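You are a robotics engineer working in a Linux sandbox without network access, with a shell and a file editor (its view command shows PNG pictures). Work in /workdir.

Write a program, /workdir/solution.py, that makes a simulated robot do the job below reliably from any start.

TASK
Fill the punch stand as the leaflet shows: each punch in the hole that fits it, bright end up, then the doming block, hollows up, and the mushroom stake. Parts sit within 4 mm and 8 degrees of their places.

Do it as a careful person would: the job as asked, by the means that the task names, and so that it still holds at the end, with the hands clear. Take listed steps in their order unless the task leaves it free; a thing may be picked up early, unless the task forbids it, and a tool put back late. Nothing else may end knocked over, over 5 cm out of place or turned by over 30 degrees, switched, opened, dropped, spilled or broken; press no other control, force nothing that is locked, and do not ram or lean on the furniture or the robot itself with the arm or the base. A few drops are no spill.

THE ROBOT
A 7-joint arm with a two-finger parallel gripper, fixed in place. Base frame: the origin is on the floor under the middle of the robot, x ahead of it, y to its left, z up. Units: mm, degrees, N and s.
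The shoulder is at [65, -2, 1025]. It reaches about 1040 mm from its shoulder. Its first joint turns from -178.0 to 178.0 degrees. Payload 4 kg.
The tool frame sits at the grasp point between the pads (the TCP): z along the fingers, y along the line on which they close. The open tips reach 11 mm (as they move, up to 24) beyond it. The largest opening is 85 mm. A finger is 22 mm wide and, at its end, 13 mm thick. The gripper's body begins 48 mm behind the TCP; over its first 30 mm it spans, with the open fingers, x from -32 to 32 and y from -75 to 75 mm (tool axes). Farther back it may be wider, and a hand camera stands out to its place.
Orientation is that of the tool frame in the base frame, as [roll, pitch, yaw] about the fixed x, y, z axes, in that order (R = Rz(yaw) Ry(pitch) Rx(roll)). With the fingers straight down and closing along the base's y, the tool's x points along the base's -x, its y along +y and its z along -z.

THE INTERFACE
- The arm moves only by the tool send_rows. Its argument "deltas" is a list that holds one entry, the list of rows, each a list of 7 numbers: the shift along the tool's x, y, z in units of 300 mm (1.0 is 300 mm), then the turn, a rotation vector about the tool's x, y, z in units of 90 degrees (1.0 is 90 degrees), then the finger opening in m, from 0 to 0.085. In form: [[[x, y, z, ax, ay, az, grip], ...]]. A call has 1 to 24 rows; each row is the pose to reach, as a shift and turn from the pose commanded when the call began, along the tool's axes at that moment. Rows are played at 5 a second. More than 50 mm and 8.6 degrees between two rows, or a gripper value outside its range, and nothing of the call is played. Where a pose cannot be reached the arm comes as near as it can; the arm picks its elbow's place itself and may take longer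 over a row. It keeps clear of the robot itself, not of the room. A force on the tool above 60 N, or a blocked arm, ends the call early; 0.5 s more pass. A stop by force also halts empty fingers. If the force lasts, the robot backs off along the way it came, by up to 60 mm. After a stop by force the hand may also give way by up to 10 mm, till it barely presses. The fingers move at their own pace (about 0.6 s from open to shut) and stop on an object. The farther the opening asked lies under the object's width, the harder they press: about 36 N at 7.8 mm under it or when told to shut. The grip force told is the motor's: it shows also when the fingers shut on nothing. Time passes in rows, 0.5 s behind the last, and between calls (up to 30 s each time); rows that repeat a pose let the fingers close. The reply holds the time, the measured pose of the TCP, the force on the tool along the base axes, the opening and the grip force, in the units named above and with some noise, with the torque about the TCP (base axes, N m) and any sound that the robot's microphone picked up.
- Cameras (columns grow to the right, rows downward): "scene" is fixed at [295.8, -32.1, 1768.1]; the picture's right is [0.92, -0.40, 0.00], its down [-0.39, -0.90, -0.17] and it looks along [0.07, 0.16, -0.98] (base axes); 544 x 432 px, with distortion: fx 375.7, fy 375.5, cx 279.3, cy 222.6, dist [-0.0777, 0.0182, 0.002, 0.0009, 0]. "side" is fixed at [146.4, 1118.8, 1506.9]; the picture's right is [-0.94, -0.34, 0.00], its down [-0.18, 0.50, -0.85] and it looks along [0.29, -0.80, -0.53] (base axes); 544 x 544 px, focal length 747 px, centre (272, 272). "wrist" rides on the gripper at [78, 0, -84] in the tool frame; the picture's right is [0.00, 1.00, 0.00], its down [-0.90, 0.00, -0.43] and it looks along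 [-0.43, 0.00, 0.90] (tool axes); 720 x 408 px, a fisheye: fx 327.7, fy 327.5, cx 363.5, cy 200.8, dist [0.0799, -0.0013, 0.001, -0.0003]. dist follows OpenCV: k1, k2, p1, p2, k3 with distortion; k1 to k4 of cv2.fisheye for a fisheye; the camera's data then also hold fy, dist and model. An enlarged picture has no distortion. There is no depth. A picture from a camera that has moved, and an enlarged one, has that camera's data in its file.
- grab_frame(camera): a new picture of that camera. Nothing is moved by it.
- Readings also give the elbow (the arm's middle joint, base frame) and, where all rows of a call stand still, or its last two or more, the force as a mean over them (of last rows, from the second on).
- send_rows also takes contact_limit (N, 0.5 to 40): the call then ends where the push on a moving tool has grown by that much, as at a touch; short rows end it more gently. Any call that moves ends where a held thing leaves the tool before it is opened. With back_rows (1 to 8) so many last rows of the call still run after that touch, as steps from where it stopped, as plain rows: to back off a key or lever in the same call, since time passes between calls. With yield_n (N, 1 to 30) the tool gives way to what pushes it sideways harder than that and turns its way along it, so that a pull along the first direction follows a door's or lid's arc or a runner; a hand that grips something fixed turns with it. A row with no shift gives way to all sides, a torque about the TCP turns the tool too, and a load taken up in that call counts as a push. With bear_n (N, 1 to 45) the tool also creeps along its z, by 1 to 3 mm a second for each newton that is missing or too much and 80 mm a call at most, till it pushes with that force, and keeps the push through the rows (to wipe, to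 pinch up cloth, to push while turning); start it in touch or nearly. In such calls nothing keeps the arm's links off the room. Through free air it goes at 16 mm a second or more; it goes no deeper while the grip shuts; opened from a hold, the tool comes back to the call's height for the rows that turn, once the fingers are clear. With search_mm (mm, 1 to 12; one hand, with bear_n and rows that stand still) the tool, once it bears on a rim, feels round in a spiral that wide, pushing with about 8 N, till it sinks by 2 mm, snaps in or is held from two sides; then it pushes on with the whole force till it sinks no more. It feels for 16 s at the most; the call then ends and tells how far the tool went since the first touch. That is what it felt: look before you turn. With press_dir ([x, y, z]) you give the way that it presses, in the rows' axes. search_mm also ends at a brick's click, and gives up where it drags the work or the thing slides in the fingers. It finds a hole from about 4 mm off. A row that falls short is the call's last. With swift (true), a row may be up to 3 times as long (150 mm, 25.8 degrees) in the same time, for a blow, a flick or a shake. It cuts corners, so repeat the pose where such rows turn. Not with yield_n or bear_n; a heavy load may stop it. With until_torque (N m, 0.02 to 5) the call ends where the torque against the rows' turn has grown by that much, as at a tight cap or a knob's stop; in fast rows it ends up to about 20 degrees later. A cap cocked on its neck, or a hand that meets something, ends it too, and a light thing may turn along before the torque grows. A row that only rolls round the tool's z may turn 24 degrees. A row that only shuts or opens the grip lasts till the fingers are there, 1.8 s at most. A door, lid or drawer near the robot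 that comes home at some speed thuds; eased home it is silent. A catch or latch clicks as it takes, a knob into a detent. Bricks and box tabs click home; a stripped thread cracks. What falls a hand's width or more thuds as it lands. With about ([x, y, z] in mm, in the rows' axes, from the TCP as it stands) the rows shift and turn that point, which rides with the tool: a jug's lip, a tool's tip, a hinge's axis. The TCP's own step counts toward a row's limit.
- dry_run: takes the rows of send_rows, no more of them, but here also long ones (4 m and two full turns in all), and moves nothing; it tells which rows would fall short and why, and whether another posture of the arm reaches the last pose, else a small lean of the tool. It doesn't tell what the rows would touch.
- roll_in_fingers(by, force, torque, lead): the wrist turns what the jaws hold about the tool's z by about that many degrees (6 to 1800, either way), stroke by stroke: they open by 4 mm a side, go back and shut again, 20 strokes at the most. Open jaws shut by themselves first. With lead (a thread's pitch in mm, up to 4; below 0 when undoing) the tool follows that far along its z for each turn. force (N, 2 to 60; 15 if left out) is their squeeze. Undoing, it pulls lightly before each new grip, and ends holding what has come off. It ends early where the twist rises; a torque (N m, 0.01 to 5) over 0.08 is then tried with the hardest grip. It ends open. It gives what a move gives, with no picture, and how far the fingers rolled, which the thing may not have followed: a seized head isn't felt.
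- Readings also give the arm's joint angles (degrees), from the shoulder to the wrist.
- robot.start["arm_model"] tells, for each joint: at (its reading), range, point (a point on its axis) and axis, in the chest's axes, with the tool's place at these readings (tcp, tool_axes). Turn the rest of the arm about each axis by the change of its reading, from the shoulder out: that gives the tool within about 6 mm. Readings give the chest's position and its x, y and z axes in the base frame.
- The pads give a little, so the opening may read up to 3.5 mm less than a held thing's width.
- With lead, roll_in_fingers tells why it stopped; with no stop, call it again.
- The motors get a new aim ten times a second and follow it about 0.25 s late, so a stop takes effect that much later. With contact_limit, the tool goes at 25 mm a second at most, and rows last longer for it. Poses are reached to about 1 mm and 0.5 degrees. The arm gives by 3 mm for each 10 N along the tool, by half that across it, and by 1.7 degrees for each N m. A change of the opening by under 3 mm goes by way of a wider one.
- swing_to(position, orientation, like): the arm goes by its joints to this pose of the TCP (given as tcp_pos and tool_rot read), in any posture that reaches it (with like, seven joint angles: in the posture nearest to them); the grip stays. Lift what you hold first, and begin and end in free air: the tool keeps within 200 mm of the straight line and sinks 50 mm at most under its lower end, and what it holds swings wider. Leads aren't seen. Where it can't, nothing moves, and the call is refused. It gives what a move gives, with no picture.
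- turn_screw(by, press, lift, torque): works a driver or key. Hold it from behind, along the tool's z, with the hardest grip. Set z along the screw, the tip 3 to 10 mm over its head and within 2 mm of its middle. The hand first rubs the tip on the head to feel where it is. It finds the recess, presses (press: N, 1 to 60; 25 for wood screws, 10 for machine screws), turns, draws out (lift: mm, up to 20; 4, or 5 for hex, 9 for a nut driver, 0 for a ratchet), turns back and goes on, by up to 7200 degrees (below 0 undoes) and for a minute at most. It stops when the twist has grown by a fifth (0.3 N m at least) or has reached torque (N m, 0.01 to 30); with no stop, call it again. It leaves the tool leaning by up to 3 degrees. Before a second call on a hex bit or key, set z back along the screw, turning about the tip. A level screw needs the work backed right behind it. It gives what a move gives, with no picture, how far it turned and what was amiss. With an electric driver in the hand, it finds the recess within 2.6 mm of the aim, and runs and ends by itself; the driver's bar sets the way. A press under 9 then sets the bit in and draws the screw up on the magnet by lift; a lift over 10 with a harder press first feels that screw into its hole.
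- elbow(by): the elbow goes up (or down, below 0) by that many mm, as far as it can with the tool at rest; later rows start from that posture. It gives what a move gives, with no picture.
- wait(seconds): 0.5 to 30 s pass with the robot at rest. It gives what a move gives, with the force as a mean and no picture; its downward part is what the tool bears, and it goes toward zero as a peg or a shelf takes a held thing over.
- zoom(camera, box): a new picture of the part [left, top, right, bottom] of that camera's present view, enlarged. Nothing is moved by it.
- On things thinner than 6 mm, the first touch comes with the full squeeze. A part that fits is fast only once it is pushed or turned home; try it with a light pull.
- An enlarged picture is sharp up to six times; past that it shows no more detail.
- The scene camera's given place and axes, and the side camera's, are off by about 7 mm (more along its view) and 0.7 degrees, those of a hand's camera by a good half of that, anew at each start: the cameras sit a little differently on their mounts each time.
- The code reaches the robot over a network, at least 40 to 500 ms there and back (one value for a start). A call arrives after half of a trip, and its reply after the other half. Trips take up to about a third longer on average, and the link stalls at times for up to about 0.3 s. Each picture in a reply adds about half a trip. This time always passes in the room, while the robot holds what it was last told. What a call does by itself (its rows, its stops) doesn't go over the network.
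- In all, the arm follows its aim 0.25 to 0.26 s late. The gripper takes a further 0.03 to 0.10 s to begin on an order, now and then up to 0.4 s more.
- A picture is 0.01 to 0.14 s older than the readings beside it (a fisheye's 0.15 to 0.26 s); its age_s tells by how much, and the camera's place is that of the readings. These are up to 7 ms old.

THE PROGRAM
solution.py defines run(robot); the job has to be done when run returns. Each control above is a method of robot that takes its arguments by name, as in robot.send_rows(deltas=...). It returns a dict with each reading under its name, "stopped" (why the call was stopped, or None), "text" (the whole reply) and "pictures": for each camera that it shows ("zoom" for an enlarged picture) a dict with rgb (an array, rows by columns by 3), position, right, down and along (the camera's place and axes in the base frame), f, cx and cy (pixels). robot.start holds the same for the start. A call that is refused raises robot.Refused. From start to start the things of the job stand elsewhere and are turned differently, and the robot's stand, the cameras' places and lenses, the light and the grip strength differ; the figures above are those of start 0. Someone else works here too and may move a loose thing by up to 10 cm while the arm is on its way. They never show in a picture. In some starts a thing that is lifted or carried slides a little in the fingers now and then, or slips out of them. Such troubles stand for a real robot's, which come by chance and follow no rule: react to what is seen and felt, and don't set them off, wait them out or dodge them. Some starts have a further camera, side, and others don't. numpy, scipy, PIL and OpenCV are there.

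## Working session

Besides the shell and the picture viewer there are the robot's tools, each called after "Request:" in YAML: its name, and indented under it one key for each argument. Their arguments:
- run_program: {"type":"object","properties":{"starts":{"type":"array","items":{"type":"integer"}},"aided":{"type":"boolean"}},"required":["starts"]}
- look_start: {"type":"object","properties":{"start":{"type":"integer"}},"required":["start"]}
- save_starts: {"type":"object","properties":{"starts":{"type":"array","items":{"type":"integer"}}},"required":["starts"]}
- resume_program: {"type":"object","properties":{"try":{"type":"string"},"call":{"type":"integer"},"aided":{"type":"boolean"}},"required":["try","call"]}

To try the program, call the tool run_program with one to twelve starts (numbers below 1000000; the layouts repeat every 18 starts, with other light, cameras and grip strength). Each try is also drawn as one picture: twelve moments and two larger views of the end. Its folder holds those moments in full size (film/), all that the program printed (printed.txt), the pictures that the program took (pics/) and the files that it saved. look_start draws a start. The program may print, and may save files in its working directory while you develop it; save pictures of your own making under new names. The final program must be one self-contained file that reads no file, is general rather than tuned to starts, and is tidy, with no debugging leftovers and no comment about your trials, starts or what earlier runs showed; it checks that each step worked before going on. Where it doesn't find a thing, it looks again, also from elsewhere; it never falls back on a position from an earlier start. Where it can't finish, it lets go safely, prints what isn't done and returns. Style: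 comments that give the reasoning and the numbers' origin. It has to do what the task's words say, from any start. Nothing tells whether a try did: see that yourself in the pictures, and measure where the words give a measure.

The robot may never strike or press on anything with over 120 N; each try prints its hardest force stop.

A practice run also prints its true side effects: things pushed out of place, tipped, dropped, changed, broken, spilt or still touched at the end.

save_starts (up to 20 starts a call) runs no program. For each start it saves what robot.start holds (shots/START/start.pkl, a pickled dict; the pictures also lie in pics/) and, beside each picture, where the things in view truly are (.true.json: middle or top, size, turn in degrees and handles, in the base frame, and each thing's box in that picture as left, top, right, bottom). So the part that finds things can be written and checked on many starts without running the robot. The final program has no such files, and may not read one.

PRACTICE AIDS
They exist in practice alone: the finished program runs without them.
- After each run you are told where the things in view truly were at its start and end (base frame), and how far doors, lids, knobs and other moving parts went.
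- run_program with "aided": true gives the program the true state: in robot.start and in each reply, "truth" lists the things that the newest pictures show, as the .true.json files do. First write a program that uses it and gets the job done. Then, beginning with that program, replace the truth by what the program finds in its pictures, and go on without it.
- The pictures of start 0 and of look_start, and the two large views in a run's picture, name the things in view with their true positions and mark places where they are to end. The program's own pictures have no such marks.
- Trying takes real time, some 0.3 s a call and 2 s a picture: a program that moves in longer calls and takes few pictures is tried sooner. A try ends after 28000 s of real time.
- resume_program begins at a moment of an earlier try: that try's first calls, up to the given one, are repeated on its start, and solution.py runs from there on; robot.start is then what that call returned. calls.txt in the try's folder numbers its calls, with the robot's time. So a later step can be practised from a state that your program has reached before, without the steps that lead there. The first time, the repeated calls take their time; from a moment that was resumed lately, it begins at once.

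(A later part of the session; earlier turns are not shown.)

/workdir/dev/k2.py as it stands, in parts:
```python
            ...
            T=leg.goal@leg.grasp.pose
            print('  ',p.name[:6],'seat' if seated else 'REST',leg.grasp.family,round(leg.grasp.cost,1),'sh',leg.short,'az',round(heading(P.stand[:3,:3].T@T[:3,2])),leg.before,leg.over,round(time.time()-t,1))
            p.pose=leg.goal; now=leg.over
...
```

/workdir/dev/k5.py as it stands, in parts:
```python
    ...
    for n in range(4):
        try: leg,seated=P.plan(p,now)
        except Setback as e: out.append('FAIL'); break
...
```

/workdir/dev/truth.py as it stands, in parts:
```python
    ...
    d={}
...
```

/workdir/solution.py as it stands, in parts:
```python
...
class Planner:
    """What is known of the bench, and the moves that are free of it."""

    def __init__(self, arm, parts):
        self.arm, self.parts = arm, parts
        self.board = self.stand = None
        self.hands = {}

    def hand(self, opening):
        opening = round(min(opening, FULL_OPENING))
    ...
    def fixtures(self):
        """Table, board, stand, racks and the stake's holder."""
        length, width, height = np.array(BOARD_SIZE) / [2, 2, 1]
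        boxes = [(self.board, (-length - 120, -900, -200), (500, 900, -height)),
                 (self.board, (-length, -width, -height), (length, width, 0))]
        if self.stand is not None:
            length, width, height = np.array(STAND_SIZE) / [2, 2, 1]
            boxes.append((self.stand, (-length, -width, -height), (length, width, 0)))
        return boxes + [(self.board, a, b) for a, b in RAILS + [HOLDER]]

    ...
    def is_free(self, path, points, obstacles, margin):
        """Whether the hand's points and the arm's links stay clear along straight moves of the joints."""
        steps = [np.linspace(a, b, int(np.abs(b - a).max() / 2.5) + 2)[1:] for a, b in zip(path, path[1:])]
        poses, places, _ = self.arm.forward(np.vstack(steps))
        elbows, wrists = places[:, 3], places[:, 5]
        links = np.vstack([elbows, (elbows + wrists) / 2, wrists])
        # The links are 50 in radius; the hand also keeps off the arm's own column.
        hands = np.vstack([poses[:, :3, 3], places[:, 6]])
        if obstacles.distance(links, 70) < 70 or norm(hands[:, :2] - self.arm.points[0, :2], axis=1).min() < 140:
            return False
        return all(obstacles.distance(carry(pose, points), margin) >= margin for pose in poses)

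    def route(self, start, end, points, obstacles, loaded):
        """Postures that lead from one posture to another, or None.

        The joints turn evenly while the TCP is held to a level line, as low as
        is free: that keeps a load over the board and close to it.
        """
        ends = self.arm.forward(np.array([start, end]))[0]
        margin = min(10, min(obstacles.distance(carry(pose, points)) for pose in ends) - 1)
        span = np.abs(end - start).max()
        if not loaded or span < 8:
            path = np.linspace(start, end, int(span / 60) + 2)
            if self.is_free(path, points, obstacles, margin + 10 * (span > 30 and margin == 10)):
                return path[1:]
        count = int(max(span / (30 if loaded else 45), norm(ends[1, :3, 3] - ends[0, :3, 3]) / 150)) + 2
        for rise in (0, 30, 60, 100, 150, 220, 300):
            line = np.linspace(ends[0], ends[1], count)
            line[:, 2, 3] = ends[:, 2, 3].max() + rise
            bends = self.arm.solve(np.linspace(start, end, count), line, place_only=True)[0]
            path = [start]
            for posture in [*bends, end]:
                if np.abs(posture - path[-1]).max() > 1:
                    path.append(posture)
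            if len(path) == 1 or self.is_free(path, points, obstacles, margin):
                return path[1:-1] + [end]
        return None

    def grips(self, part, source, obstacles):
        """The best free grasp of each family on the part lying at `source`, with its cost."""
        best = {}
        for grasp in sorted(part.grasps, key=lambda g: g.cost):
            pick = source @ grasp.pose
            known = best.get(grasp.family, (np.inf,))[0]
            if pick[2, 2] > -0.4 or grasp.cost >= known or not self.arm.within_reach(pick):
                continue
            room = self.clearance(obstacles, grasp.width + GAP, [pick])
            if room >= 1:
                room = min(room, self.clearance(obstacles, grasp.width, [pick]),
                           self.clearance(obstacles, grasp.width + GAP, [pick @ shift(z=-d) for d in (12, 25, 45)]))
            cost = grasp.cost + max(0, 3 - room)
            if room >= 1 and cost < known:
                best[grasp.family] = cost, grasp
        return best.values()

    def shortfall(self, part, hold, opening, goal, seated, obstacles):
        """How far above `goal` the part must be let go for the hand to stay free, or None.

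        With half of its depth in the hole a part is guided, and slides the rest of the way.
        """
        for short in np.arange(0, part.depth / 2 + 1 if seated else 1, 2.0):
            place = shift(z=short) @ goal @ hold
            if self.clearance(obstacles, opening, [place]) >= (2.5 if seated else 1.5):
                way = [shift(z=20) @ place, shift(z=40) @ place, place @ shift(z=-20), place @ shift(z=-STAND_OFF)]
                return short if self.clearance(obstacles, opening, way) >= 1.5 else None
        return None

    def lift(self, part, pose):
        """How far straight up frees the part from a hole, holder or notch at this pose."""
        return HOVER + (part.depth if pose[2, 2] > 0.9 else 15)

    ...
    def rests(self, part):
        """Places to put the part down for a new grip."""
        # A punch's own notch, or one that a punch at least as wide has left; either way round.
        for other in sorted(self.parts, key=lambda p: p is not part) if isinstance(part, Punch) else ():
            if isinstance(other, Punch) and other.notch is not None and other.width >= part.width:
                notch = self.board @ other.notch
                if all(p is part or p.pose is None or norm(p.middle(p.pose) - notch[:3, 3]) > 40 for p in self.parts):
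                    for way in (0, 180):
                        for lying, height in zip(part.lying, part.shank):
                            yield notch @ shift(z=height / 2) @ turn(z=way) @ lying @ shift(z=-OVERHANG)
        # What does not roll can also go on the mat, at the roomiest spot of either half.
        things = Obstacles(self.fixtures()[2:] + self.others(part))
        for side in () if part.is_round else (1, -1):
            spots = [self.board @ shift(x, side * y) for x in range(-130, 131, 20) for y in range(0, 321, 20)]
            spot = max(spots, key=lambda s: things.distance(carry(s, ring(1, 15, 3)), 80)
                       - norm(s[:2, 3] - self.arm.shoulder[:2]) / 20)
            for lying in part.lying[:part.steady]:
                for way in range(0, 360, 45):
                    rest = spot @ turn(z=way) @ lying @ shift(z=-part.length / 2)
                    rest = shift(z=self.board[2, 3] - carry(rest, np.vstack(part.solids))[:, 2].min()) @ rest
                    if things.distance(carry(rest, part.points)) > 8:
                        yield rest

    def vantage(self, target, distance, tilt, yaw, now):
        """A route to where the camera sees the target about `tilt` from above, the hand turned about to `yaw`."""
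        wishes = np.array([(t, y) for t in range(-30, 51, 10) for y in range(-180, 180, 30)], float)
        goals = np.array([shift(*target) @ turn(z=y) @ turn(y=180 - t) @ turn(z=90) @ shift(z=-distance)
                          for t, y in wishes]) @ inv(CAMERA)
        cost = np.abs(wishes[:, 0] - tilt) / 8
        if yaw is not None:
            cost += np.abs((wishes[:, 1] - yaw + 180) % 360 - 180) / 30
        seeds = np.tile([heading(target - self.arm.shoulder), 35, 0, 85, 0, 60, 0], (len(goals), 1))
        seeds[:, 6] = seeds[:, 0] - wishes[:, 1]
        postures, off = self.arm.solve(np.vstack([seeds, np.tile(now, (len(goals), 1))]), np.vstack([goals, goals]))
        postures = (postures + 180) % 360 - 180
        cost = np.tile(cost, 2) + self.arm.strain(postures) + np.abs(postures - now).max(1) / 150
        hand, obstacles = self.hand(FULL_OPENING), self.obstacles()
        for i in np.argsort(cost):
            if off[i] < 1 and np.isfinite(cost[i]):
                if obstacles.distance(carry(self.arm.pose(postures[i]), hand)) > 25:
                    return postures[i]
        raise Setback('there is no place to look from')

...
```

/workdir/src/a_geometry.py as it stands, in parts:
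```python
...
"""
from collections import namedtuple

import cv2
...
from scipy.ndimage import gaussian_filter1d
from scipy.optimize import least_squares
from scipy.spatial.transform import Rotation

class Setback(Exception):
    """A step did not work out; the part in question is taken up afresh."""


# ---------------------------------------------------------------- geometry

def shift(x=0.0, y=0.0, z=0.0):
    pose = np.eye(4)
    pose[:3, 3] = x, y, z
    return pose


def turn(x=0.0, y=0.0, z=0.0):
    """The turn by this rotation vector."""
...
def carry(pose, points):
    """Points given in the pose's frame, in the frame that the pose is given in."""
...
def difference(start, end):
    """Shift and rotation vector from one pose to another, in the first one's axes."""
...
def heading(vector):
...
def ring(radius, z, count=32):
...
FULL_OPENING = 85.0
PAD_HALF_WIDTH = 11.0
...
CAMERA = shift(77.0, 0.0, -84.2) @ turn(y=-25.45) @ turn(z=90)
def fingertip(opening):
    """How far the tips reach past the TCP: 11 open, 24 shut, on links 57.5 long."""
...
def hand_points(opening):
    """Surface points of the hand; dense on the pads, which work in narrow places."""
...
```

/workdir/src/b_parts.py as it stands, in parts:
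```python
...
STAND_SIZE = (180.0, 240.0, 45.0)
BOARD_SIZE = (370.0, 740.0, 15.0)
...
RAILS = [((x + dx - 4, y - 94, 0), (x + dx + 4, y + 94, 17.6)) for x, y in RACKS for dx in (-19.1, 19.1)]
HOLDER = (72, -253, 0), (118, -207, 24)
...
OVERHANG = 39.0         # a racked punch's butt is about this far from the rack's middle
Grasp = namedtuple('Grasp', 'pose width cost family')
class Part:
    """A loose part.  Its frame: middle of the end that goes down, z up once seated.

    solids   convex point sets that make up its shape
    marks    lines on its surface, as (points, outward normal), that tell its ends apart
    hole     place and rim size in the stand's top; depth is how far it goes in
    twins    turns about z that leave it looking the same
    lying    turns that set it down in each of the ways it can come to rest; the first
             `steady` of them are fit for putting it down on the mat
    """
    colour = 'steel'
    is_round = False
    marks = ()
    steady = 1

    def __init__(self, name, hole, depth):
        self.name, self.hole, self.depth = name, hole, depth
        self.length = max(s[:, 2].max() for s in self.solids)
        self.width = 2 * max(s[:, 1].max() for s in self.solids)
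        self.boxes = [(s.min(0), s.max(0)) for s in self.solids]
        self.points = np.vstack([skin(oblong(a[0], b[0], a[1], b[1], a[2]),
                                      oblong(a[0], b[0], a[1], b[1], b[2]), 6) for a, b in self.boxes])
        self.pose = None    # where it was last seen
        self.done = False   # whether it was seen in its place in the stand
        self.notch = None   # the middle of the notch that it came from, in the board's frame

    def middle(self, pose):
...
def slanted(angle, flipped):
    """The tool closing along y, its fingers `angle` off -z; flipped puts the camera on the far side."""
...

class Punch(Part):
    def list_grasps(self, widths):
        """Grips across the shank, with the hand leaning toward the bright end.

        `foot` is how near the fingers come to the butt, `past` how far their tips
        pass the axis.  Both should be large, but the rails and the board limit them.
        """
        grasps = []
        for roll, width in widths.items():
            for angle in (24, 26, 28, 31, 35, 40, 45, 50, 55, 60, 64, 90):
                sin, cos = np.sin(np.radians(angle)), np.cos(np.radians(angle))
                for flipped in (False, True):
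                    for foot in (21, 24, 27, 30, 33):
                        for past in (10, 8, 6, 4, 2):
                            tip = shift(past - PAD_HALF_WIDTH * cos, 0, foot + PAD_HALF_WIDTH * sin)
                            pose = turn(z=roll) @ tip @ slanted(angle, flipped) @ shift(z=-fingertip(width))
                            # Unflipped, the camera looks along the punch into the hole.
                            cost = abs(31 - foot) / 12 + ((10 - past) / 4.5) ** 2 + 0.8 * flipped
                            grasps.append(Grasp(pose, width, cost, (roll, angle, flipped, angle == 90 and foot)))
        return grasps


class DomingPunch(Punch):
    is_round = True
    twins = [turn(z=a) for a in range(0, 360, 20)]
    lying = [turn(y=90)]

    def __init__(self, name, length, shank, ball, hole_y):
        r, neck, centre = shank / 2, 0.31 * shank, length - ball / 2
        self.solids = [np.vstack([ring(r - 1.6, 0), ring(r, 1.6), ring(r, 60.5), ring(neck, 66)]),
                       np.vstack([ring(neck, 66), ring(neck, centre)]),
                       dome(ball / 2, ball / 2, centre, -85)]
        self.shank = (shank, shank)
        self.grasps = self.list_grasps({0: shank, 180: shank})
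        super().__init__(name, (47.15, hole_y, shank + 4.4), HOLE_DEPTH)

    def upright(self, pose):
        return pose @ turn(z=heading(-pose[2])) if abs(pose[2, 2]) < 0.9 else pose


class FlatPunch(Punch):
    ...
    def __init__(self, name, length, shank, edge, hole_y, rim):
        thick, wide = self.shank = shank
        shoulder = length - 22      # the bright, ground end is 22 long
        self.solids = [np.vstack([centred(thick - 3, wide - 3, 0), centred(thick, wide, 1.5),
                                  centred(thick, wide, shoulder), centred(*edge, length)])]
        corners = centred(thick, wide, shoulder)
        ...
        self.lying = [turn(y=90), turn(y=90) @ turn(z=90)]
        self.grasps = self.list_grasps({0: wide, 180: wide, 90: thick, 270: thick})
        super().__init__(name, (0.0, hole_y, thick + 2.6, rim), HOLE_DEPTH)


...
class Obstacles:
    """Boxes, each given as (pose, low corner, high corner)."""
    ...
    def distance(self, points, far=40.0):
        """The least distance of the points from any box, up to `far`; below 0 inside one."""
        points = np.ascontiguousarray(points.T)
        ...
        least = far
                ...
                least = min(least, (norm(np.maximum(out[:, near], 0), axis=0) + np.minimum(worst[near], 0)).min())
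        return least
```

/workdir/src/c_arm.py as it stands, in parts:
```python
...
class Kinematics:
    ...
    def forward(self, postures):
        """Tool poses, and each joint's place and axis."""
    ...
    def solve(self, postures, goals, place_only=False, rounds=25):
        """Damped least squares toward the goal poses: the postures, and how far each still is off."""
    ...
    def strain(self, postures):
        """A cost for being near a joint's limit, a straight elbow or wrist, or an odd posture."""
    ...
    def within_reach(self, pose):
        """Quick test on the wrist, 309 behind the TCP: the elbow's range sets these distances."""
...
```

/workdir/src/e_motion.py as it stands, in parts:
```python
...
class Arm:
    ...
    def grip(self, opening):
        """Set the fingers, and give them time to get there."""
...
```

```bash
cd /workdir && python3 - <<'EOF'
s=open('src/a_geometry.py').read()
s=s.replace("from scipy.optimize import least_squares\n","")
s=s.replace('''    """A step did not work out; the part in question is taken up afresh."""
''','''    """A step did not work out; the part in question is taken up afresh."""


class Refusal(Setback):
    """The robot would not run a control; nothing has moved."""


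class Slip(Setback):
    """The part has left the fingers."""
''')
open('src/a_geometry.py','w').write(s)

s=open('src/b_parts.py').read()
s=s.replace('''    lying    turns that set it down in each of the ways it can come to rest; the first
             `steady` of them are fit for putting it down on the mat
    """
    colour = 'steel'
    is_round = False
    marks = ()
''','''    lying    turns that set it down in each of the ways it can come to rest; the first
             `steady` of them are fit for putting it down on the mat
    grasps   poses of the tool in its frame; `spare` ones only serve to get it out of a tight spot
    """
    colour = 'steel'
    is_round = False
    marks = spare = ()
''')
s=s.replace('''        self.done = False   # whether it was seen in its place in the stand
        self.notch = None   # the middle of the notch that it came from, in the board's frame
''','''        self.sure = False   # whether that was a good look, and it has not been touched since
        self.notch = None   # the middle of the notch that it came from, in the board's frame
        self.failures = Counter()   # by family of grasps
''')
a=s.index('class Punch(Part)'); b=s.index('class DomingPunch')
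s=s[:a]+'''class Punch(Part):
    def list_grasps(self, rolls, angles, feet):
        """Grips across the shank; at angles under 90 the hand leans toward the bright end.

        `foot` is how near the fingers come to the butt, `past` how far their tips
        pass the axis.  Both should be large, but the rails and the board limit them.
        """
        grasps = []
        for roll, angle, flipped in product(rolls, angles, (False, True)):
            sin, cos = np.sin(np.radians(angle)), abs(np.cos(np.radians(angle)))
            thick, width = self.shank if roll % 180 == 0 else self.shank[::-1]
            hand = slanted(angle, flipped) @ shift(z=-fingertip(width))
            for foot, past in product(feet, (16, 13, 10, 8, 6, 4, 2)):
                pose = turn(z=roll) @ shift(past - PAD_HALF_WIDTH * cos, 0, foot + PAD_HALF_WIDTH * sin) @ hand
                # A round shank touches the pads along its middle only, a flat one over its whole side.
                depth = past - PAD_HALF_WIDTH * cos / 2 + (0 if self.is_round else thick / 2)
                # Unflipped, the camera looks down along the punch at its hole.
                cost = abs(30 - foot) / 15 + (max(0, 14 - depth) / 6) ** 2 + 0.8 * flipped
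                if depth > 1:
                    grasps.append(Grasp(pose, width, cost, (roll, angle, flipped, angle >= 90 and foot)))
        return grasps


'''+s[b:]
s=s.replace('''        self.grasps = self.list_grasps({0: shank, 180: shank})
''','''        # At a flatter angle the ball would be caught between the fingers' links.
        self.grasps = self.list_grasps((0, 180), (55, 60, 64, 68, 72, 90), range(20, 37, 2))
        self.spare = self.list_grasps((0, 20, -20, 40, -40), (60, 90, 120), (-10, -4, 4, 12, 20, 28, 38))
''')
s=s.replace('''        self.grasps = self.list_grasps({0: wide, 180: wide, 90: thick, 270: thick})
''','''        rolls = range(0, 360, 90)
        self.grasps = self.list_grasps(rolls, (24, 26, 28, 31, 35, 40, 45, 50, 55, 60, 64, 68, 72, 90), range(20, 37, 2))
        self.spare = self.list_grasps(rolls, (40, 60, 90, 120, 140), (-10, -4, 4, 12, 20, 28, 38, 46))
''')
s+='''    def hides(self, points, eye):
        """Which of the points lie in or behind a box, seen from `eye`; what rests on a box is not in it."""
        turns, offsets, halves = self.frames[:, :3, :3], self.frames[:, :3, 3:], self.halves[:, :, None] - 1
        starts = turns @ points.T + offsets
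        ways = turns @ eye[:, None] + offsets - starts + 1e-9
        near, far = (-np.copysign(halves, ways) - starts) / ways, (np.copysign(halves, ways) - starts) / ways
        return (np.maximum(near.max(1), 0) < np.minimum(far.min(1), 1)).any(0)


'''
s=s.replace("        return least\n\n\n    def hides","        return least\n\n    def hides")
open('src/b_parts.py','w').write(s)
s=open('src/a_geometry.py').read()
s=s.replace("from collections import namedtuple\n","from collections import Counter, namedtuple\nfrom itertools import product\n")
open('src/a_geometry.py','w').write(s)
EOF
tail -22 src/b_parts.py
cat > src/d_plan.py <<'EOF'
# ---------------------------------------------------------------- planning

GAP = 12.0          # the fingers open this much wider than what they take or leave
STAND_OFF = 60.0    # length of the straight approach and retreat along the fingers
HOVER = 14.0        # a carried part stops this far over the rim or rest it goes to
LEAST_SLOPE = 0.28  # the fingers point down by at least this sine, which keeps the forearm off the bench

# One carry: the grasp, the pose the part is taken to and whether that is its seat, how far short
# of it the fingers must let go, and the postures before the approach and over the goal.
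Leg = namedtuple('Leg', 'grasp goal seated short before over')


def effort(change):
    """A cost for a change of posture; the last joint counts least, as it only rolls the hand."""
    return np.abs(change) @ [1, 1, 1, 1, 1, 1, 0.4] / 300


class Planner:
    """What is known of the bench, and the moves that are free of it."""

    def __init__(self, arm, parts):
        self.arm, self.parts = arm, parts
        self.board = self.stand = None
        self.hands = {}

    def hand(self, opening):
        opening = round(min(opening, FULL_OPENING))
        if opening not in self.hands:
            self.hands[opening] = hand_points(opening)
        return self.hands[opening]

    # ---- what is in the way

    def fixtures(self):
        """Table, board, stand, racks and the stake's holder."""
        length, width, height = np.array(BOARD_SIZE) / [2, 2, 1]
        boxes = [(self.board, (-length - 120, -900, -200), (500, 900, -height)),
                 (self.board, (-length, -width, -height), (length, width, 0))]
        if self.stand is not None:
            length, width, height = np.array(STAND_SIZE) / [2, 2, 1]
            boxes.append((self.stand, (-length, -width, -height), (length, width, 0)))
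        return boxes + [(self.board, a, b) for a, b in RAILS + [HOLDER]]

    def others(self, but):
        return [(p.pose, a, b) for p in self.parts if p is not but and p.pose is not None for a, b in p.boxes]

    def obstacles(self, but=None):
        length, width, _ = np.array(BOARD_SIZE) / 2
        # The leaflet leans back by 33 degrees from the board's far edge, with a wall behind it.
        boxes = self.fixtures() + [(self.board @ shift(length + 8, 0, -15) @ turn(y=33), (0, -400, 0), (200, 400, 330)),
                                   (self.board, (length + 220, -900, 0), (900, 900, 1200))]
        # Past the board's ends there may be other things, up to 60 over it.
        free = max([width + 100] + [abs(carry(inv(self.board), p.pose[:3, 3])[1]) + 90
                                    for p in self.parts if p.pose is not None])
        boxes += [(self.board, (-400, y, 0), (500, y + 500, 60)) for y in (free, -free - 500)]
        return Obstacles(boxes + self.others(but))

    def clearance(self, obstacles, opening, poses):
        return min(obstacles.distance(carry(pose, self.hand(opening)), 4) for pose in poses)

    # ---- ways for the arm

    def is_free(self, path, points, obstacles, margin, floor):
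        """Whether the hand's points and the arm's links stay clear along straight moves of the joints."""
        steps = [np.linspace(a, b, int(np.abs(b - a).max() / 2.5) + 2)[1:] for a, b in zip(path, path[1:])]
        poses, places, _ = self.arm.forward(np.vstack(steps))
        elbows, wrists = places[:, 3], places[:, 5]
        links = np.vstack([elbows, (elbows + wrists) / 2, wrists])
        # The links are 50 in radius; the hand also keeps off the arm's own column.
        hands = np.vstack([poses[:, :3, 3], places[:, 6]])
        if obstacles.distance(links, 70) < 70 or norm(hands[:, :2] - self.arm.points[0, :2], axis=1).min() < 140:
            return False
        if (poses[:, 2, :3] @ points.T + poses[:, 2, 3:]).min() < floor:
            return False
        return all(obstacles.distance(carry(pose, points), margin) >= margin for pose in poses)

    def route(self, start, end, points, obstacles, loaded, least_rise=0):
        """Postures that lead from one posture to another, or None.

        The joints turn evenly while the TCP is held to a level line, as low as
        is free: that keeps a load over the board and close to it.
        """
        ends = self.arm.forward(np.array([start, end]))[0]
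        margin = min(10, min(obstacles.distance(carry(pose, points)) for pose in ends) - 1)
        # Parts may have been moved unseen, so the way does not dip toward the board either.
        floor = min(self.board[2, 3] + 70, min(carry(pose, points)[:, 2].min() for pose in ends) - 3)
        span = np.abs(end - start).max()
        if (not loaded or span < 8) and not least_rise:
            path = np.linspace(start, end, int(span / 60) + 2)
            if self.is_free(path, points, obstacles, margin + 10 * (span > 30 and margin == 10), floor):
                return list(path[1:])
        count = int(max(span / (30 if loaded else 45), norm(ends[1, :3, 3] - ends[0, :3, 3]) / 150)) + 2
        for rise in least_rise + np.array([0, 30, 60, 100, 150, 220, 300]):
            line = np.linspace(ends[0], ends[1], count)
            line[:, 2, 3] = ends[:, 2, 3].max() + rise
            bends = self.arm.solve(np.linspace(start, end, count), line, place_only=True)[0]
            path = [start]
            for posture in [*bends, end]:
                if np.abs(posture - path[-1]).max() > 1:
                    path.append(posture)
            if len(path) == 1 or self.is_free(path, points, obstacles, margin, floor):
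                return path[1:-1] + [end]
        return None

    def vantage(self, target, distance, tilt, yaws, now):
        """A posture in which the camera sees the target about `tilt` from above, heading for one of the `yaws`."""
        wishes = np.array([(t, y) for t in range(-30, 51, 10) for y in range(-180, 180, 30)], float)
        goals = np.array([shift(*target) @ turn(z=y) @ turn(y=180 - t) @ turn(z=90) @ shift(z=-distance)
                          for t, y in wishes]) @ inv(CAMERA)
        hand, obstacles = self.hand(FULL_OPENING), self.obstacles()
        cost = np.abs(wishes[:, 0] - tilt) / 8
        if yaws is not None:
            cost += np.abs((wishes[:, 1:] - yaws + 180) % 360 - 180).min(1) / 30
        # The line of sight should be free from 35 before the target on.
        cost += [3 * obstacles.hides((eye * 35 + target * (distance - 35))[None] / distance, eye)[0]
                 for eye in (goals @ CAMERA)[:, :3, 3]]
        seeds = np.tile([heading(target - self.arm.shoulder), 35, 0, 85, 0, 60, 0], (len(goals), 1))
        seeds[:, 6] = seeds[:, 0] - wishes[:, 1]
        postures, off = self.arm.solve(np.vstack([seeds, np.tile(now, (len(goals), 1))]), np.vstack([goals, goals]))
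        postures = (postures + 180) % 360 - 180
        cost = np.tile(cost, 2) + self.arm.strain(postures) + effort(postures - now)
        for i in np.argsort(cost):
            if off[i] < 1 and np.isfinite(cost[i]):
                if obstacles.distance(carry(self.arm.pose(postures[i]), hand)) > 25:
                    return postures[i]
        raise Setback('there is no place to look from')

    # ---- places for the parts

    def is_seated(self, part):
        """Whether the part was seen in its hole, well within the 4 mm and 8 degrees that are allowed."""
        if not part.sure:
            return False
        seat = part.seats(self.stand)[0]
        # A hole leaves a punch or the stake no choice in how it is turned; the block could go in four ways.
        axes = (0, 2) if isinstance(part, Block) else (2,)
        return (norm(part.middle(part.pose) - part.middle(seat)) < 3
                and all(part.pose[:3, i] @ seat[:3, i] > np.cos(np.radians(6)) for i in axes))

    def likely_poses(self, part):
        """Where a part may well be: as last seen, in its seat, or the stake in its holder."""
        poses = part.seats(self.stand)[:1] + ([] if part.pose is None else [part.pose])
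        return poses + [self.board @ shift(*np.mean(HOLDER, 0)[:2], 4)] if isinstance(part, Stake) else poses

    def lift(self, part, pose):
        """How far straight up frees the part from a hole, holder or notch at this pose."""
        holder = self.board @ shift(*np.mean(HOLDER, 0)[:2], HOLDER[1][2])
        depth = 10
        for top, size in ((self.stand, STAND_SIZE), (holder, np.subtract(*HOLDER[::-1]))):
            points = carry(inv(top) @ pose, part.points)
            depth = -points[(np.abs(points[:, :2]) < np.divide(size[:2], 2)).all(1), 2].min(initial=-depth)
        return HOVER + depth

    def rests(self, part):
        """Places to put the part down for a new grip."""
        # A punch's own notch, or one that a punch at least as wide has left; either way round.
        for other in sorted(self.parts, key=lambda p: p is not part) if isinstance(part, Punch) else ():
            if other.notch is not None and other.width >= part.width:
                notch = self.board @ other.notch
                if Obstacles(self.others(part) + self.fixtures()[2:3]).distance(
                        carry(notch, np.outer(np.arange(-55, 56, 5), [1, 0, 0]) + [0, 0, 5])) > part.width / 2 + 6:
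                    for way in (0, 180):
                        for lying, height in zip(part.lying, part.shank):
                            yield notch @ shift(z=height / 2) @ turn(z=way) @ lying @ shift(z=-OVERHANG)
        # What does not roll can also go on the mat, at the roomiest spot of either half.
        things = Obstacles(self.fixtures()[2:] + self.others(part))
        for lying, side in () if part.is_round else product(part.lying[:part.steady], (1, -1)):
            spots = [self.board @ shift(x, side * y) for x in range(-130, 131, 20) for y in range(0, 321, 20)]
            spot = max(spots, key=lambda s: things.distance(carry(s, ring(1, 15, 3)), 80)
                       - norm(s[:2, 3] - self.arm.shoulder[:2]) / 20)
            for way in range(0, 360, 45):
                rest = spot @ turn(z=way) @ lying @ shift(z=-part.length / 2)
                rest = shift(z=self.board[2, 3] - carry(rest, np.vstack(part.solids))[:, 2].min()) @ rest
                if things.distance(carry(rest, part.points)) > 8:
                    yield rest

    # ---- carries

    def grips(self, part, grasps, source, obstacles):
        """The best free grasp of each family on the part lying at `source`, with its cost."""
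        best = {}
        for grasp in sorted(grasps, key=lambda g: g.cost):
            pick = source @ grasp.pose
            cost, known = grasp.cost + 1.5 * part.failures[grasp.family], best.get(grasp.family, (np.inf,))[0]
            if pick[2, 2] > -LEAST_SLOPE or cost >= known or not self.arm.within_reach(pick):
                continue
            # A few of the hand's points rule out most grasps quickly.
            if obstacles.distance(carry(pick, self.hand(grasp.width + GAP)[::11]), 1) < 1:
                continue
            room = self.clearance(obstacles, grasp.width + GAP, [pick])
            if room >= 1:
                room = min(room, self.clearance(obstacles, grasp.width, [pick]),
                           self.clearance(obstacles, grasp.width + GAP, [pick @ shift(z=-d) for d in (12, 25, 45)]))
            cost += max(0, 2.5 - room) ** 2
            if room >= 1 and cost < known:
                best[grasp.family] = cost, grasp
        return list(best.values())

    def shortfall(self, part, grasp, goal, seated, obstacles):
        """How far above `goal` the part must be let go for the hand to stay free, or None.

        With half of its depth in the hole a part is guided, and slides the rest of the way.
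        """
        opening = grasp.width + GAP
        for short in np.arange(0, part.depth / 2 + 1 if seated else 5, 2.0):
            place = shift(z=short) @ goal @ grasp.pose
            if self.clearance(obstacles, opening, [place]) >= (2.5 if seated else 1.5):
                way = [shift(z=20) @ place, shift(z=40) @ place, place @ shift(z=-20), place @ shift(z=-STAND_OFF)]
                return short if self.clearance(obstacles, opening, way) >= 1.5 else None
        return None

    def leg(self, part, source, grips, goals, seated, now, held=False):
        """The best carry from `source` to one of the goals, or None; `held` says that the part is in the hand."""
        obstacles = self.obstacles(but=part)
        options = []
        for (cost, grasp), goal in product(grips, goals):
            place = goal @ grasp.pose
            if place[2, 2] < -LEAST_SLOPE and self.arm.within_reach(place):
                options.append((cost + norm(difference(source, goal)[1]) / 150, grasp, goal))
        least, best, picks = np.inf, None, {}
        for cost, grasp, goal in sorted(options, key=lambda option: option[0]):
            if cost >= least:
                break
            if grasp.family not in picks:
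                pick = source @ grasp.pose
                way = [pick @ shift(z=-STAND_OFF), pick, shift(z=self.lift(part, source)) @ pick]
                picks[grasp.family] = (now[None], now[None], np.zeros(1)) if held else self.arm.postures(way, now)
            before, lifted, pick_strain = picks[grasp.family]
            short = self.shortfall(part, grasp, goal, seated, obstacles) if len(before) else None
            if short is None:
                continue
            place = shift(z=short) @ goal @ grasp.pose
            way = [shift(z=self.lift(part, goal)) @ goal @ grasp.pose, place, place @ shift(z=-STAND_OFF)]
            over, _, place_strain = self.arm.postures(way, lifted[np.argsort(pick_strain)[:12]])
            if not len(over):
                continue
            travel = effort(lifted[:, None] - over) + effort(before - now)[:, None] / 4
            total = cost + short / (10 if seated else 2) + pick_strain[:, None] + place_strain + travel
            points = np.vstack([self.hand(grasp.width), carry(inv(grasp.pose), part.points)])
            for i, j in zip(*np.unravel_index(np.argsort(total, None)[:24:4], total.shape)):
                if total[i, j] < least and self.route(lifted[i], over[j], points, obstacles, True) is not None:
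                    least, best = total[i, j], Leg(grasp, goal, seated, short, before[i], over[j])
        return best

    def plan(self, part, now, held=None, direct=True):
        """The next carry for this part; `held` is the grasp on it, if it is in the hand already.

        Best is straight to its seat, then to a rest from which it can be seated, then to any other rest.
        """
        obstacles, seats = self.obstacles(but=part), part.seats(self.stand)
        grips = [(0, held)] if held else self.grips(part, part.grasps, part.pose, obstacles)
        leg = self.leg(part, part.pose, grips, seats, True, now, bool(held)) if direct else None
        if leg is not None:
            return leg
        if not held:
            grips += [(cost + 1, grasp._replace(family=(*grasp.family, 'spare')))
                      for cost, grasp in self.grips(part, part.spare, part.pose, obstacles)]
        twins = [turn(z=a) for a in range(-40, 41, 20)] if part.is_round else part.twins
        fallback = None
        for rest in self.rests(part) if grips else ():
            if not held and norm(carry(rest, part.points) - carry(part.pose, part.points), axis=1).max() < 5:
                continue
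            leg = self.leg(part, part.pose, grips, [rest @ twin for twin in twins], False, now, bool(held))
            if leg and self.leg(part, rest, self.grips(part, part.grasps, rest, obstacles), seats, True, now):
                return leg
            fallback = fallback or leg
        if fallback is None:
            raise Setback('the arm cannot take it anywhere from where it is')
        return fallback


EOF
python3 - <<'EOF'
s=open('/workdir/dev/k2.py').read()
s=s.replace("try: leg,seated=P.plan(p,now)","try: leg=P.plan(p,now); seated=leg.seated")
s=s.replace("leg.grasp.family,round","leg.grasp.family,(inv(turn(z=leg.grasp.family[0]))@leg.grasp.pose@shift(z=fingertip(leg.grasp.width)))[[0,2],3],round")
open('/workdir/dev/k2.py','w').write(s)
s=open('/workdir/dev/k5.py').read()
s=s.replace("try: leg,seated=P.plan(p,now)","try: leg=P.plan(p,now); seated=leg.seated")
open('/workdir/dev/k5.py','w').write(s)
EOF
export OMP_NUM_THREADS=1 OPENBLAS_NUM_THREADS=1; (python3 dev/k2.py 0 4 > /tmp/k2a.txt 2>&1 &  python3 dev/k2.py 8 10 > /tmp/k2b.txt 2>&1; wait); cat /tmp/k2a.txt /tmp/k2b.txt
```

```text
        points = np.ascontiguousarray(points.T)
        low, high = points.min(1), points.max(1)
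        turns, offsets = self.frames[:, :3, :3], self.frames[:, :3, 3]
        apart = np.abs(turns @ (low + high) / 2 + offsets) - self.halves - np.abs(turns) @ (high - low) / 2
        least = far
        for i in np.flatnonzero(apart.max(1) < far):
            out = np.abs(turns[i] @ points + offsets[i, :, None]) - self.halves[i, :, None]
            worst = out.max(0)
            near = worst < least
            if near.any():
                least = min(least, (norm(np.maximum(out[:, near], 0), axis=0) + np.minimum(worst[near], 0)).min())
        return least

    def hides(self, points, eye):
        """Which of the points lie in or behind a box, seen from `eye`; what rests on a box is not in it."""
        turns, offsets, halves = self.frames[:, :3, :3], self.frames[:, :3, 3:], self.halves[:, :, None] - 1
        starts = turns @ points.T + offsets
        ways = turns @ eye[:, None] + offsets - starts + 1e-9
        near, far = (-np.copysign(halves, ways) - starts) / ways, (np.copysign(halves, ways) - starts) / ways
        return (np.maximum(near.max(1), 0) < np.minimum(far.min(1), 1)).any(0)


== start 0 [477. 102.]
   tiny d seat (0, 68, False, False) [12. 34.] 0.4 sh 6.0 az -60 [ 33.  53.  10.  69. -18.  80. -19.] [  60.   62.   10.   85.   52.   79. -146.] 1.5
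   small  seat (0, 68, False, False) [12. 34.] 0.4 sh 10.0 az 80 [-30.  27.  17. 127. 113. -25. 106.] [-19.  55.   3. 107. 106. -74. -18.] 1.1
   medium seat (0, 68, False, False) [12. 34.] 0.4 sh 6.0 az 80 [ 48.  66.  32.  42. 140. -97. 154.] [-14.  58.  21. 103. 105. -91. -16.] 1.0
   big do seat (0, 72, False, False) [13. 40.] 0.0 sh 0.0 az 60 [ -1.  24.  32. 133. 114. -24.  91.] [-34.  56.   7. 115.  99. -79.  -8.] 0.7
   narrow seat (0, 35, False, False) [ 1. 30.] 0.8 sh 6.0 az 0 [ 73.  50.  -8. 118.  94.  59.  15.] [  29.   27.  -15.  133.  105.   30. -140.] 0.9
   wide l REST (0, 72, False, False) [ 7. 38.] 0.1 sh 0.0 az 0 [-0. 42. 14. 90. -6. 67. 16.] [ 64.  45.  13.  92.  11.  35. 116.] 5.1
   wide l seat (0, 28, False, False) [-4. 39.] 1.4 sh 0.0 az 0 [ 86.  56.   3. 109.  87.  60.  17.] [   7.   24.  -28.  131.   86.   25. -111.] 1.0
   slim p REST (0, 90, False, 28) [13. 39.] 0.1 sh 0.0 az 180 [-21.  32.   5. 108.  -4.  41.  29.] [ 48.  50.   1.  76.  -1.  54. 133.] 5.5
   slim p seat (0, 24, True, False) [-2. 26.] 2.9 sh 6.0 az 0 [ 84.  60.  -0. 108. -90. -66.  13.] [ -23.   33.  -54.  131.  -93.  -34. -100.] 1.3
   broad  REST (0, 90, False, 30) [16. 41.] 0.0 sh 0.0 az 180 [ 44.  40.   6.  90.  -5.  50. -36.] [ 40.  44.  -1.  92.   1.  44. 138.] 1.8
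   broad  seat (0, 26, True, False) [-2. 29.] 2.4 sh 4.0 az 0 [ 75.  58.  -9. 126. -80. -72.  -2.] [ -29.   27.  -45.  135.  -83.  -22. -100.] 1.2
   doming seat (0, 0, False) [0. 7.] 0.0 sh 4.0 az 0 [ 36.  72.  17.  20. -16.  88. -23.] [ 36.  30.  18. 114. -15.  39.  -8.] 0.5
   mushro seat (180, 0, True) [ 0. 62.] 0.0 sh 0.0 az 180 [-10.  40.   7.  77.  -5.  63.  17.] [ 12.  20.   7. 115.  -3.  45.  -4.] 1.0
== start 4 [377. 302.]
   tiny d seat (0, 68, False, False) [12. 34.] 0.4 sh 6.0 az -40 [ 45.  59.  -7.  54. -11.  81. -47.] [  81.   66.    9.   72.   50.   86. -140.] 1.7
   small  REST (-20, 90, False, 28, 'spare') [10. 39.] 0.6 sh 0.0 az 90 [ -33.   25.   -5.  127.  -24.   40. -131.] [-29.  30.  -4. 130. -31.  33.  54.] 2.4
   small  seat (0, 68, False, False) [-0. 36.] 4.3 sh 4.0 az 140 [-26.  49.   8.  95. -23.  80.  55.] [  3.  70. -21.  65. -33.  90. 135.] 0.6
   medium REST (0, 90, False, 26) [16. 37.] 0.3 sh 0.0 az 180 [ 63.  66. -10.  35.   9.  80. -68.] [ 63.  68.  -9.  37.   9.  76. 112.] 1.8
   medium seat (0, 68, False, False) [12. 36.] 0.3 sh 4.0 az 140 [75. 58. -5. 56. 29. 64. 90.] [ -3.  69. -22.  70. -29.  90. 138.] 1.3
   big do REST (0, 90, False, 30) [16. 41.] 0.0 sh 0.0 az 0 [-17.  25. -39. 130.  29.  33. 136.] [-12.  30. -34. 132.  38.  27. -53.] 1.7
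   big do seat (0, 72, False, False) [13. 38.] 0.1 sh 2.0 az 80 [ -6.  34. -22. 110.   9.  56. -21.] [-26.  58. -14. 128.  96. -60.   4.] 0.8
   narrow seat (0, 68, False, False) [ 9. 36.] 0.3 sh 4.0 az 0 [  69.   53.  -15.   70. -141.  -60.  -98.] [ 80.  54. -10. 116. -89. -76.  11.] 0.9
   wide l seat (0, 68, False, False) [ 6. 38.] 0.1 sh 2.0 az 0 [ 22.  36.  10. 104. -12.  62.  -5.] [ 87.  52.  -1. 126. -88. -69.   2.] 1.3
   slim p seat (0, 72, False, False) [ 7. 38.] 0.3 sh 2.0 az 0 [ 15.  32.  16. 112. -10.  55.   8.] [ 86.  57.  -3. 135. -85. -75. -12.] 1.5
   broad  REST (0, 90, False, 30) [16. 41.] 0.0 sh 0.0 az 180 [ 57.  52. -10.  66.   9.  63. -67.] [ 58.  54.  -7.  68.   7.  58. 114.] 1.8
   broad  seat (0, 24, True, False) [-2. 28.] 2.4 sh 4.0 az 0 [  94.   66.   -5.   85. -104.  -76.   30.] [  41.   21.  -13.  132. -114.  -26. -113.] 1.0
   doming REST (270, 15, False) [2. 7.] 0.3 sh 0.0 az -45 [46. 63. -3. 43. -4. 61. 27.] [  60.   64.   -1.   48.   16.   73. -110.] 0.8
   doming seat (0, 0, False) [0. 7.] 0.0 sh 4.0 az 0 [ 57.  58.  11.  52. -10.  71.  -3.] [ 60.  34.  11. 105.  -9.  43. -45.] 0.6
   mushro seat (270, 0, False) [ 0. 62.] 0.0 sh 0.0 az -90 [   8.   28.   -1.  100.    1.   52. -100.] [  40.   20.   -3.  115.    1.   45. -134.] 1.3
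== start 8 [627. 102.]
   tiny d seat (0, 72, False, False) [13. 34.] 0.4 sh 6.0 az -60 [ 23.  73.  -3.  21.  -5. 102. -24.] [  41.   74.   -7.   56.   73.   93. -133.] 0.2
   small  seat (0, 60, False, False) [ 8. 34.] 0.8 sh 6.0 az 60 [-24.  36.  13. 113. 102. -24. 104.] [-19.  53.  -9.  98.  96. -50. -34.] 1.0
   medium REST (0, 90, False, 26) [16. 37.] 0.3 sh 0.0 az 180 [ 34.  65. -17.  37.  15.  79. -44.] [ 34.  67. -15.  39.  14.  75. 137.] 1.4
   medium seat (0, 72, False, False) [10. 38.] 0.3 sh 2.0 az 80 [ 47.  51.   3.  70.  14.  48. 127.] [-22.  69.   1.  69. -70.  85. 139.] 0.9
   big do seat (0, 72, False, False) [13. 40.] 0.0 sh 0.0 az 60 [-11.  34.   9. 107. 154. -25.  40.] [-26.  62.   3.  89.  96. -76. -30.] 1.1
   narrow seat (0, 40, False, False) [ 2. 33.] 0.6 sh 4.0 az 0 [ 54.  49.  -5. 106. 100.  44.  34.] [  25.   36.   -4.  114.  109.   21. -131.] 0.9
   wide l seat (0, 72, False, False) [ 7. 38.] 0.1 sh 2.0 az 0 [-2. 60. 13. 49. -8. 89. 12.] [ 20.  58. -11. 134. -28. -87.   3.] 0.4
   slim p REST (0, 90, False, 28) [13. 39.] 0.1 sh 0.0 az 180 [-15.  46.   6.  78.  -5.  57.  22.] [ -13.   49.    9.   79.   -9.   52. -155.] 1.5
   slim p seat (0, 45, False, False) [ 2. 32.] 0.9 sh 6.0 az 0 [ -57.   45.  -32.  130.   12.  -28. -151.] [  2.  37. -17. 126. -36. -32.  28.] 1.0
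   broad  REST (0, 90, False, 30) [16. 41.] 0.0 sh 0.0 az 180 [ 28.  55.  -8.  58.   7.  67. -36.] [ 29.  57.  -6.  61.   6.  62. 145.] 1.1
   broad  seat (0, 35, False, False) [ 1. 30.] 0.8 sh 4.0 az 0 [ 51.  51.  -7. 115. 114.  52.  19.] [ -16.   36.  -27.  118.  111.   18. -109.] 0.8
   doming REST (270, 15, False) [2. 7.] 0.3 sh 0.0 az -45 [ 26.  69. -21.  33.  28.  67. -30.] [ 31.  69.  -9.  36.  24.  74. -85.] 0.7
   doming seat (0, 0, False) [0. 7.] 0.0 sh 4.0 az 0 [ 28.  73.  10.  17. -10.  90.  20.] [ 23.  43.  11.  84. -10.  53.  -9.] 0.5
   mushro seat (180, 0, True) [ 0. 62.] 0.0 sh 0.0 az 180 [-9. 66.  8. 23. -7. 91. 12.] [10. 37.  8. 85. -5. 59. -1.] 2.6
== start 10 [548. 339.]
   tiny d seat (0, 72, False, False) [10. 36.] 0.5 sh 4.0 az -80 [ 56.  64.  14.  42. -14.  93.  -1.] [  77.   74.   14.   57.   54.   84. -129.] 0.6
   small  seat (0, 64, False, False) [ 8. 34.] 0.7 sh 6.0 az 60 [  0.  50.   7.  76. 142. -43.  74.] [  7.  63.  -7.  75. 116. -70. -46.] 1.5
   medium REST (0, 90, False, 26) [16. 37.] 0.3 sh 0.0 az 180 [ 57.  52. -21.  68.  18.  63. -33.] [ 56.  55. -21.  70.  20.  59. 146.] 2.6
   medium seat (0, 64, False, False) [11. 36.] 0.3 sh 4.0 az 20 [ 66.  38. -13. 105.  57.  24. 100.] [  5.  53. -11. 110.  62. -47. -13.] 1.6
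   big do seat (0, 64, False, False) [11. 40.] 0.0 sh 0.0 az 40 [  4.  43.   0.  91. 144. -30.  70.] [  2.  60.  -1.  82. 102. -65. -43.] 0.9
   narrow seat (0, 40, False, False) [ 2. 33.] 0.6 sh 4.0 az 0 [ 66.  46. -17. 132. 138.  55.  15.] [  25.   36.  -24.  120.  143.   18. -135.] 1.1
   wide l REST (0, 90, False, 28) [16. 39.] 0.1 sh 0.0 az 180 [19. 54.  3. 61. -2. 65. 29.] [  20.   56.    6.   63.   -6.   61. -149.] 1.6
   wide l seat (0, 40, False, False) [ 2. 35.] 0.2 sh 2.0 az 0 [   8.   46.   16.  119. -117.   51.  -25.] [  46.   34.   16.  120. -132.   19.  137.] 1.1
   slim p REST (0, 90, False, 28) [13. 39.] 0.1 sh 0.0 az 180 [12. 62.  7. 43. -6. 75. 38.] [  12.   64.    7.   46.   -6.   71. -142.] 1.4
   slim p seat (0, 40, False, False) [ 2. 31.] 1.0 sh 6.0 az 0 [  -7.   50.    6.  103. -100.   44.  -36.] [  34.   35.   10.  117. -123.   20.  136.] 1.1
   broad  seat (0, 72, False, False) [10. 38.] 0.1 sh 2.0 az 0 [ 50.  66. -21.  38.  14.  95. -17.] [ -6.  60. -24. 127.  30. -64.  21.] 0.4
   doming REST (180, 15, False) [2. 7.] 0.3 sh 0.0 az -90 [52. 60.  1. 49. -6. 56. 19.] [  62.   67.    1.   40.   13.   78. -110.] 1.0
   doming seat (0, 0, False) [0. 7.] 0.0 sh 4.0 az 0 [57. 61.  8. 46. -7. 74. 83.] [45. 43. 10. 85. -8. 53. 12.] 0.5
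   mushro seat (0, 30, False) [ 5. 63.] 1.0 sh 0.0 az 0 [ 18.  52.  14.  64. -40.  45.  57.] [ 34.  29.  17. 111. -60.  23.  77.] 1.4
```

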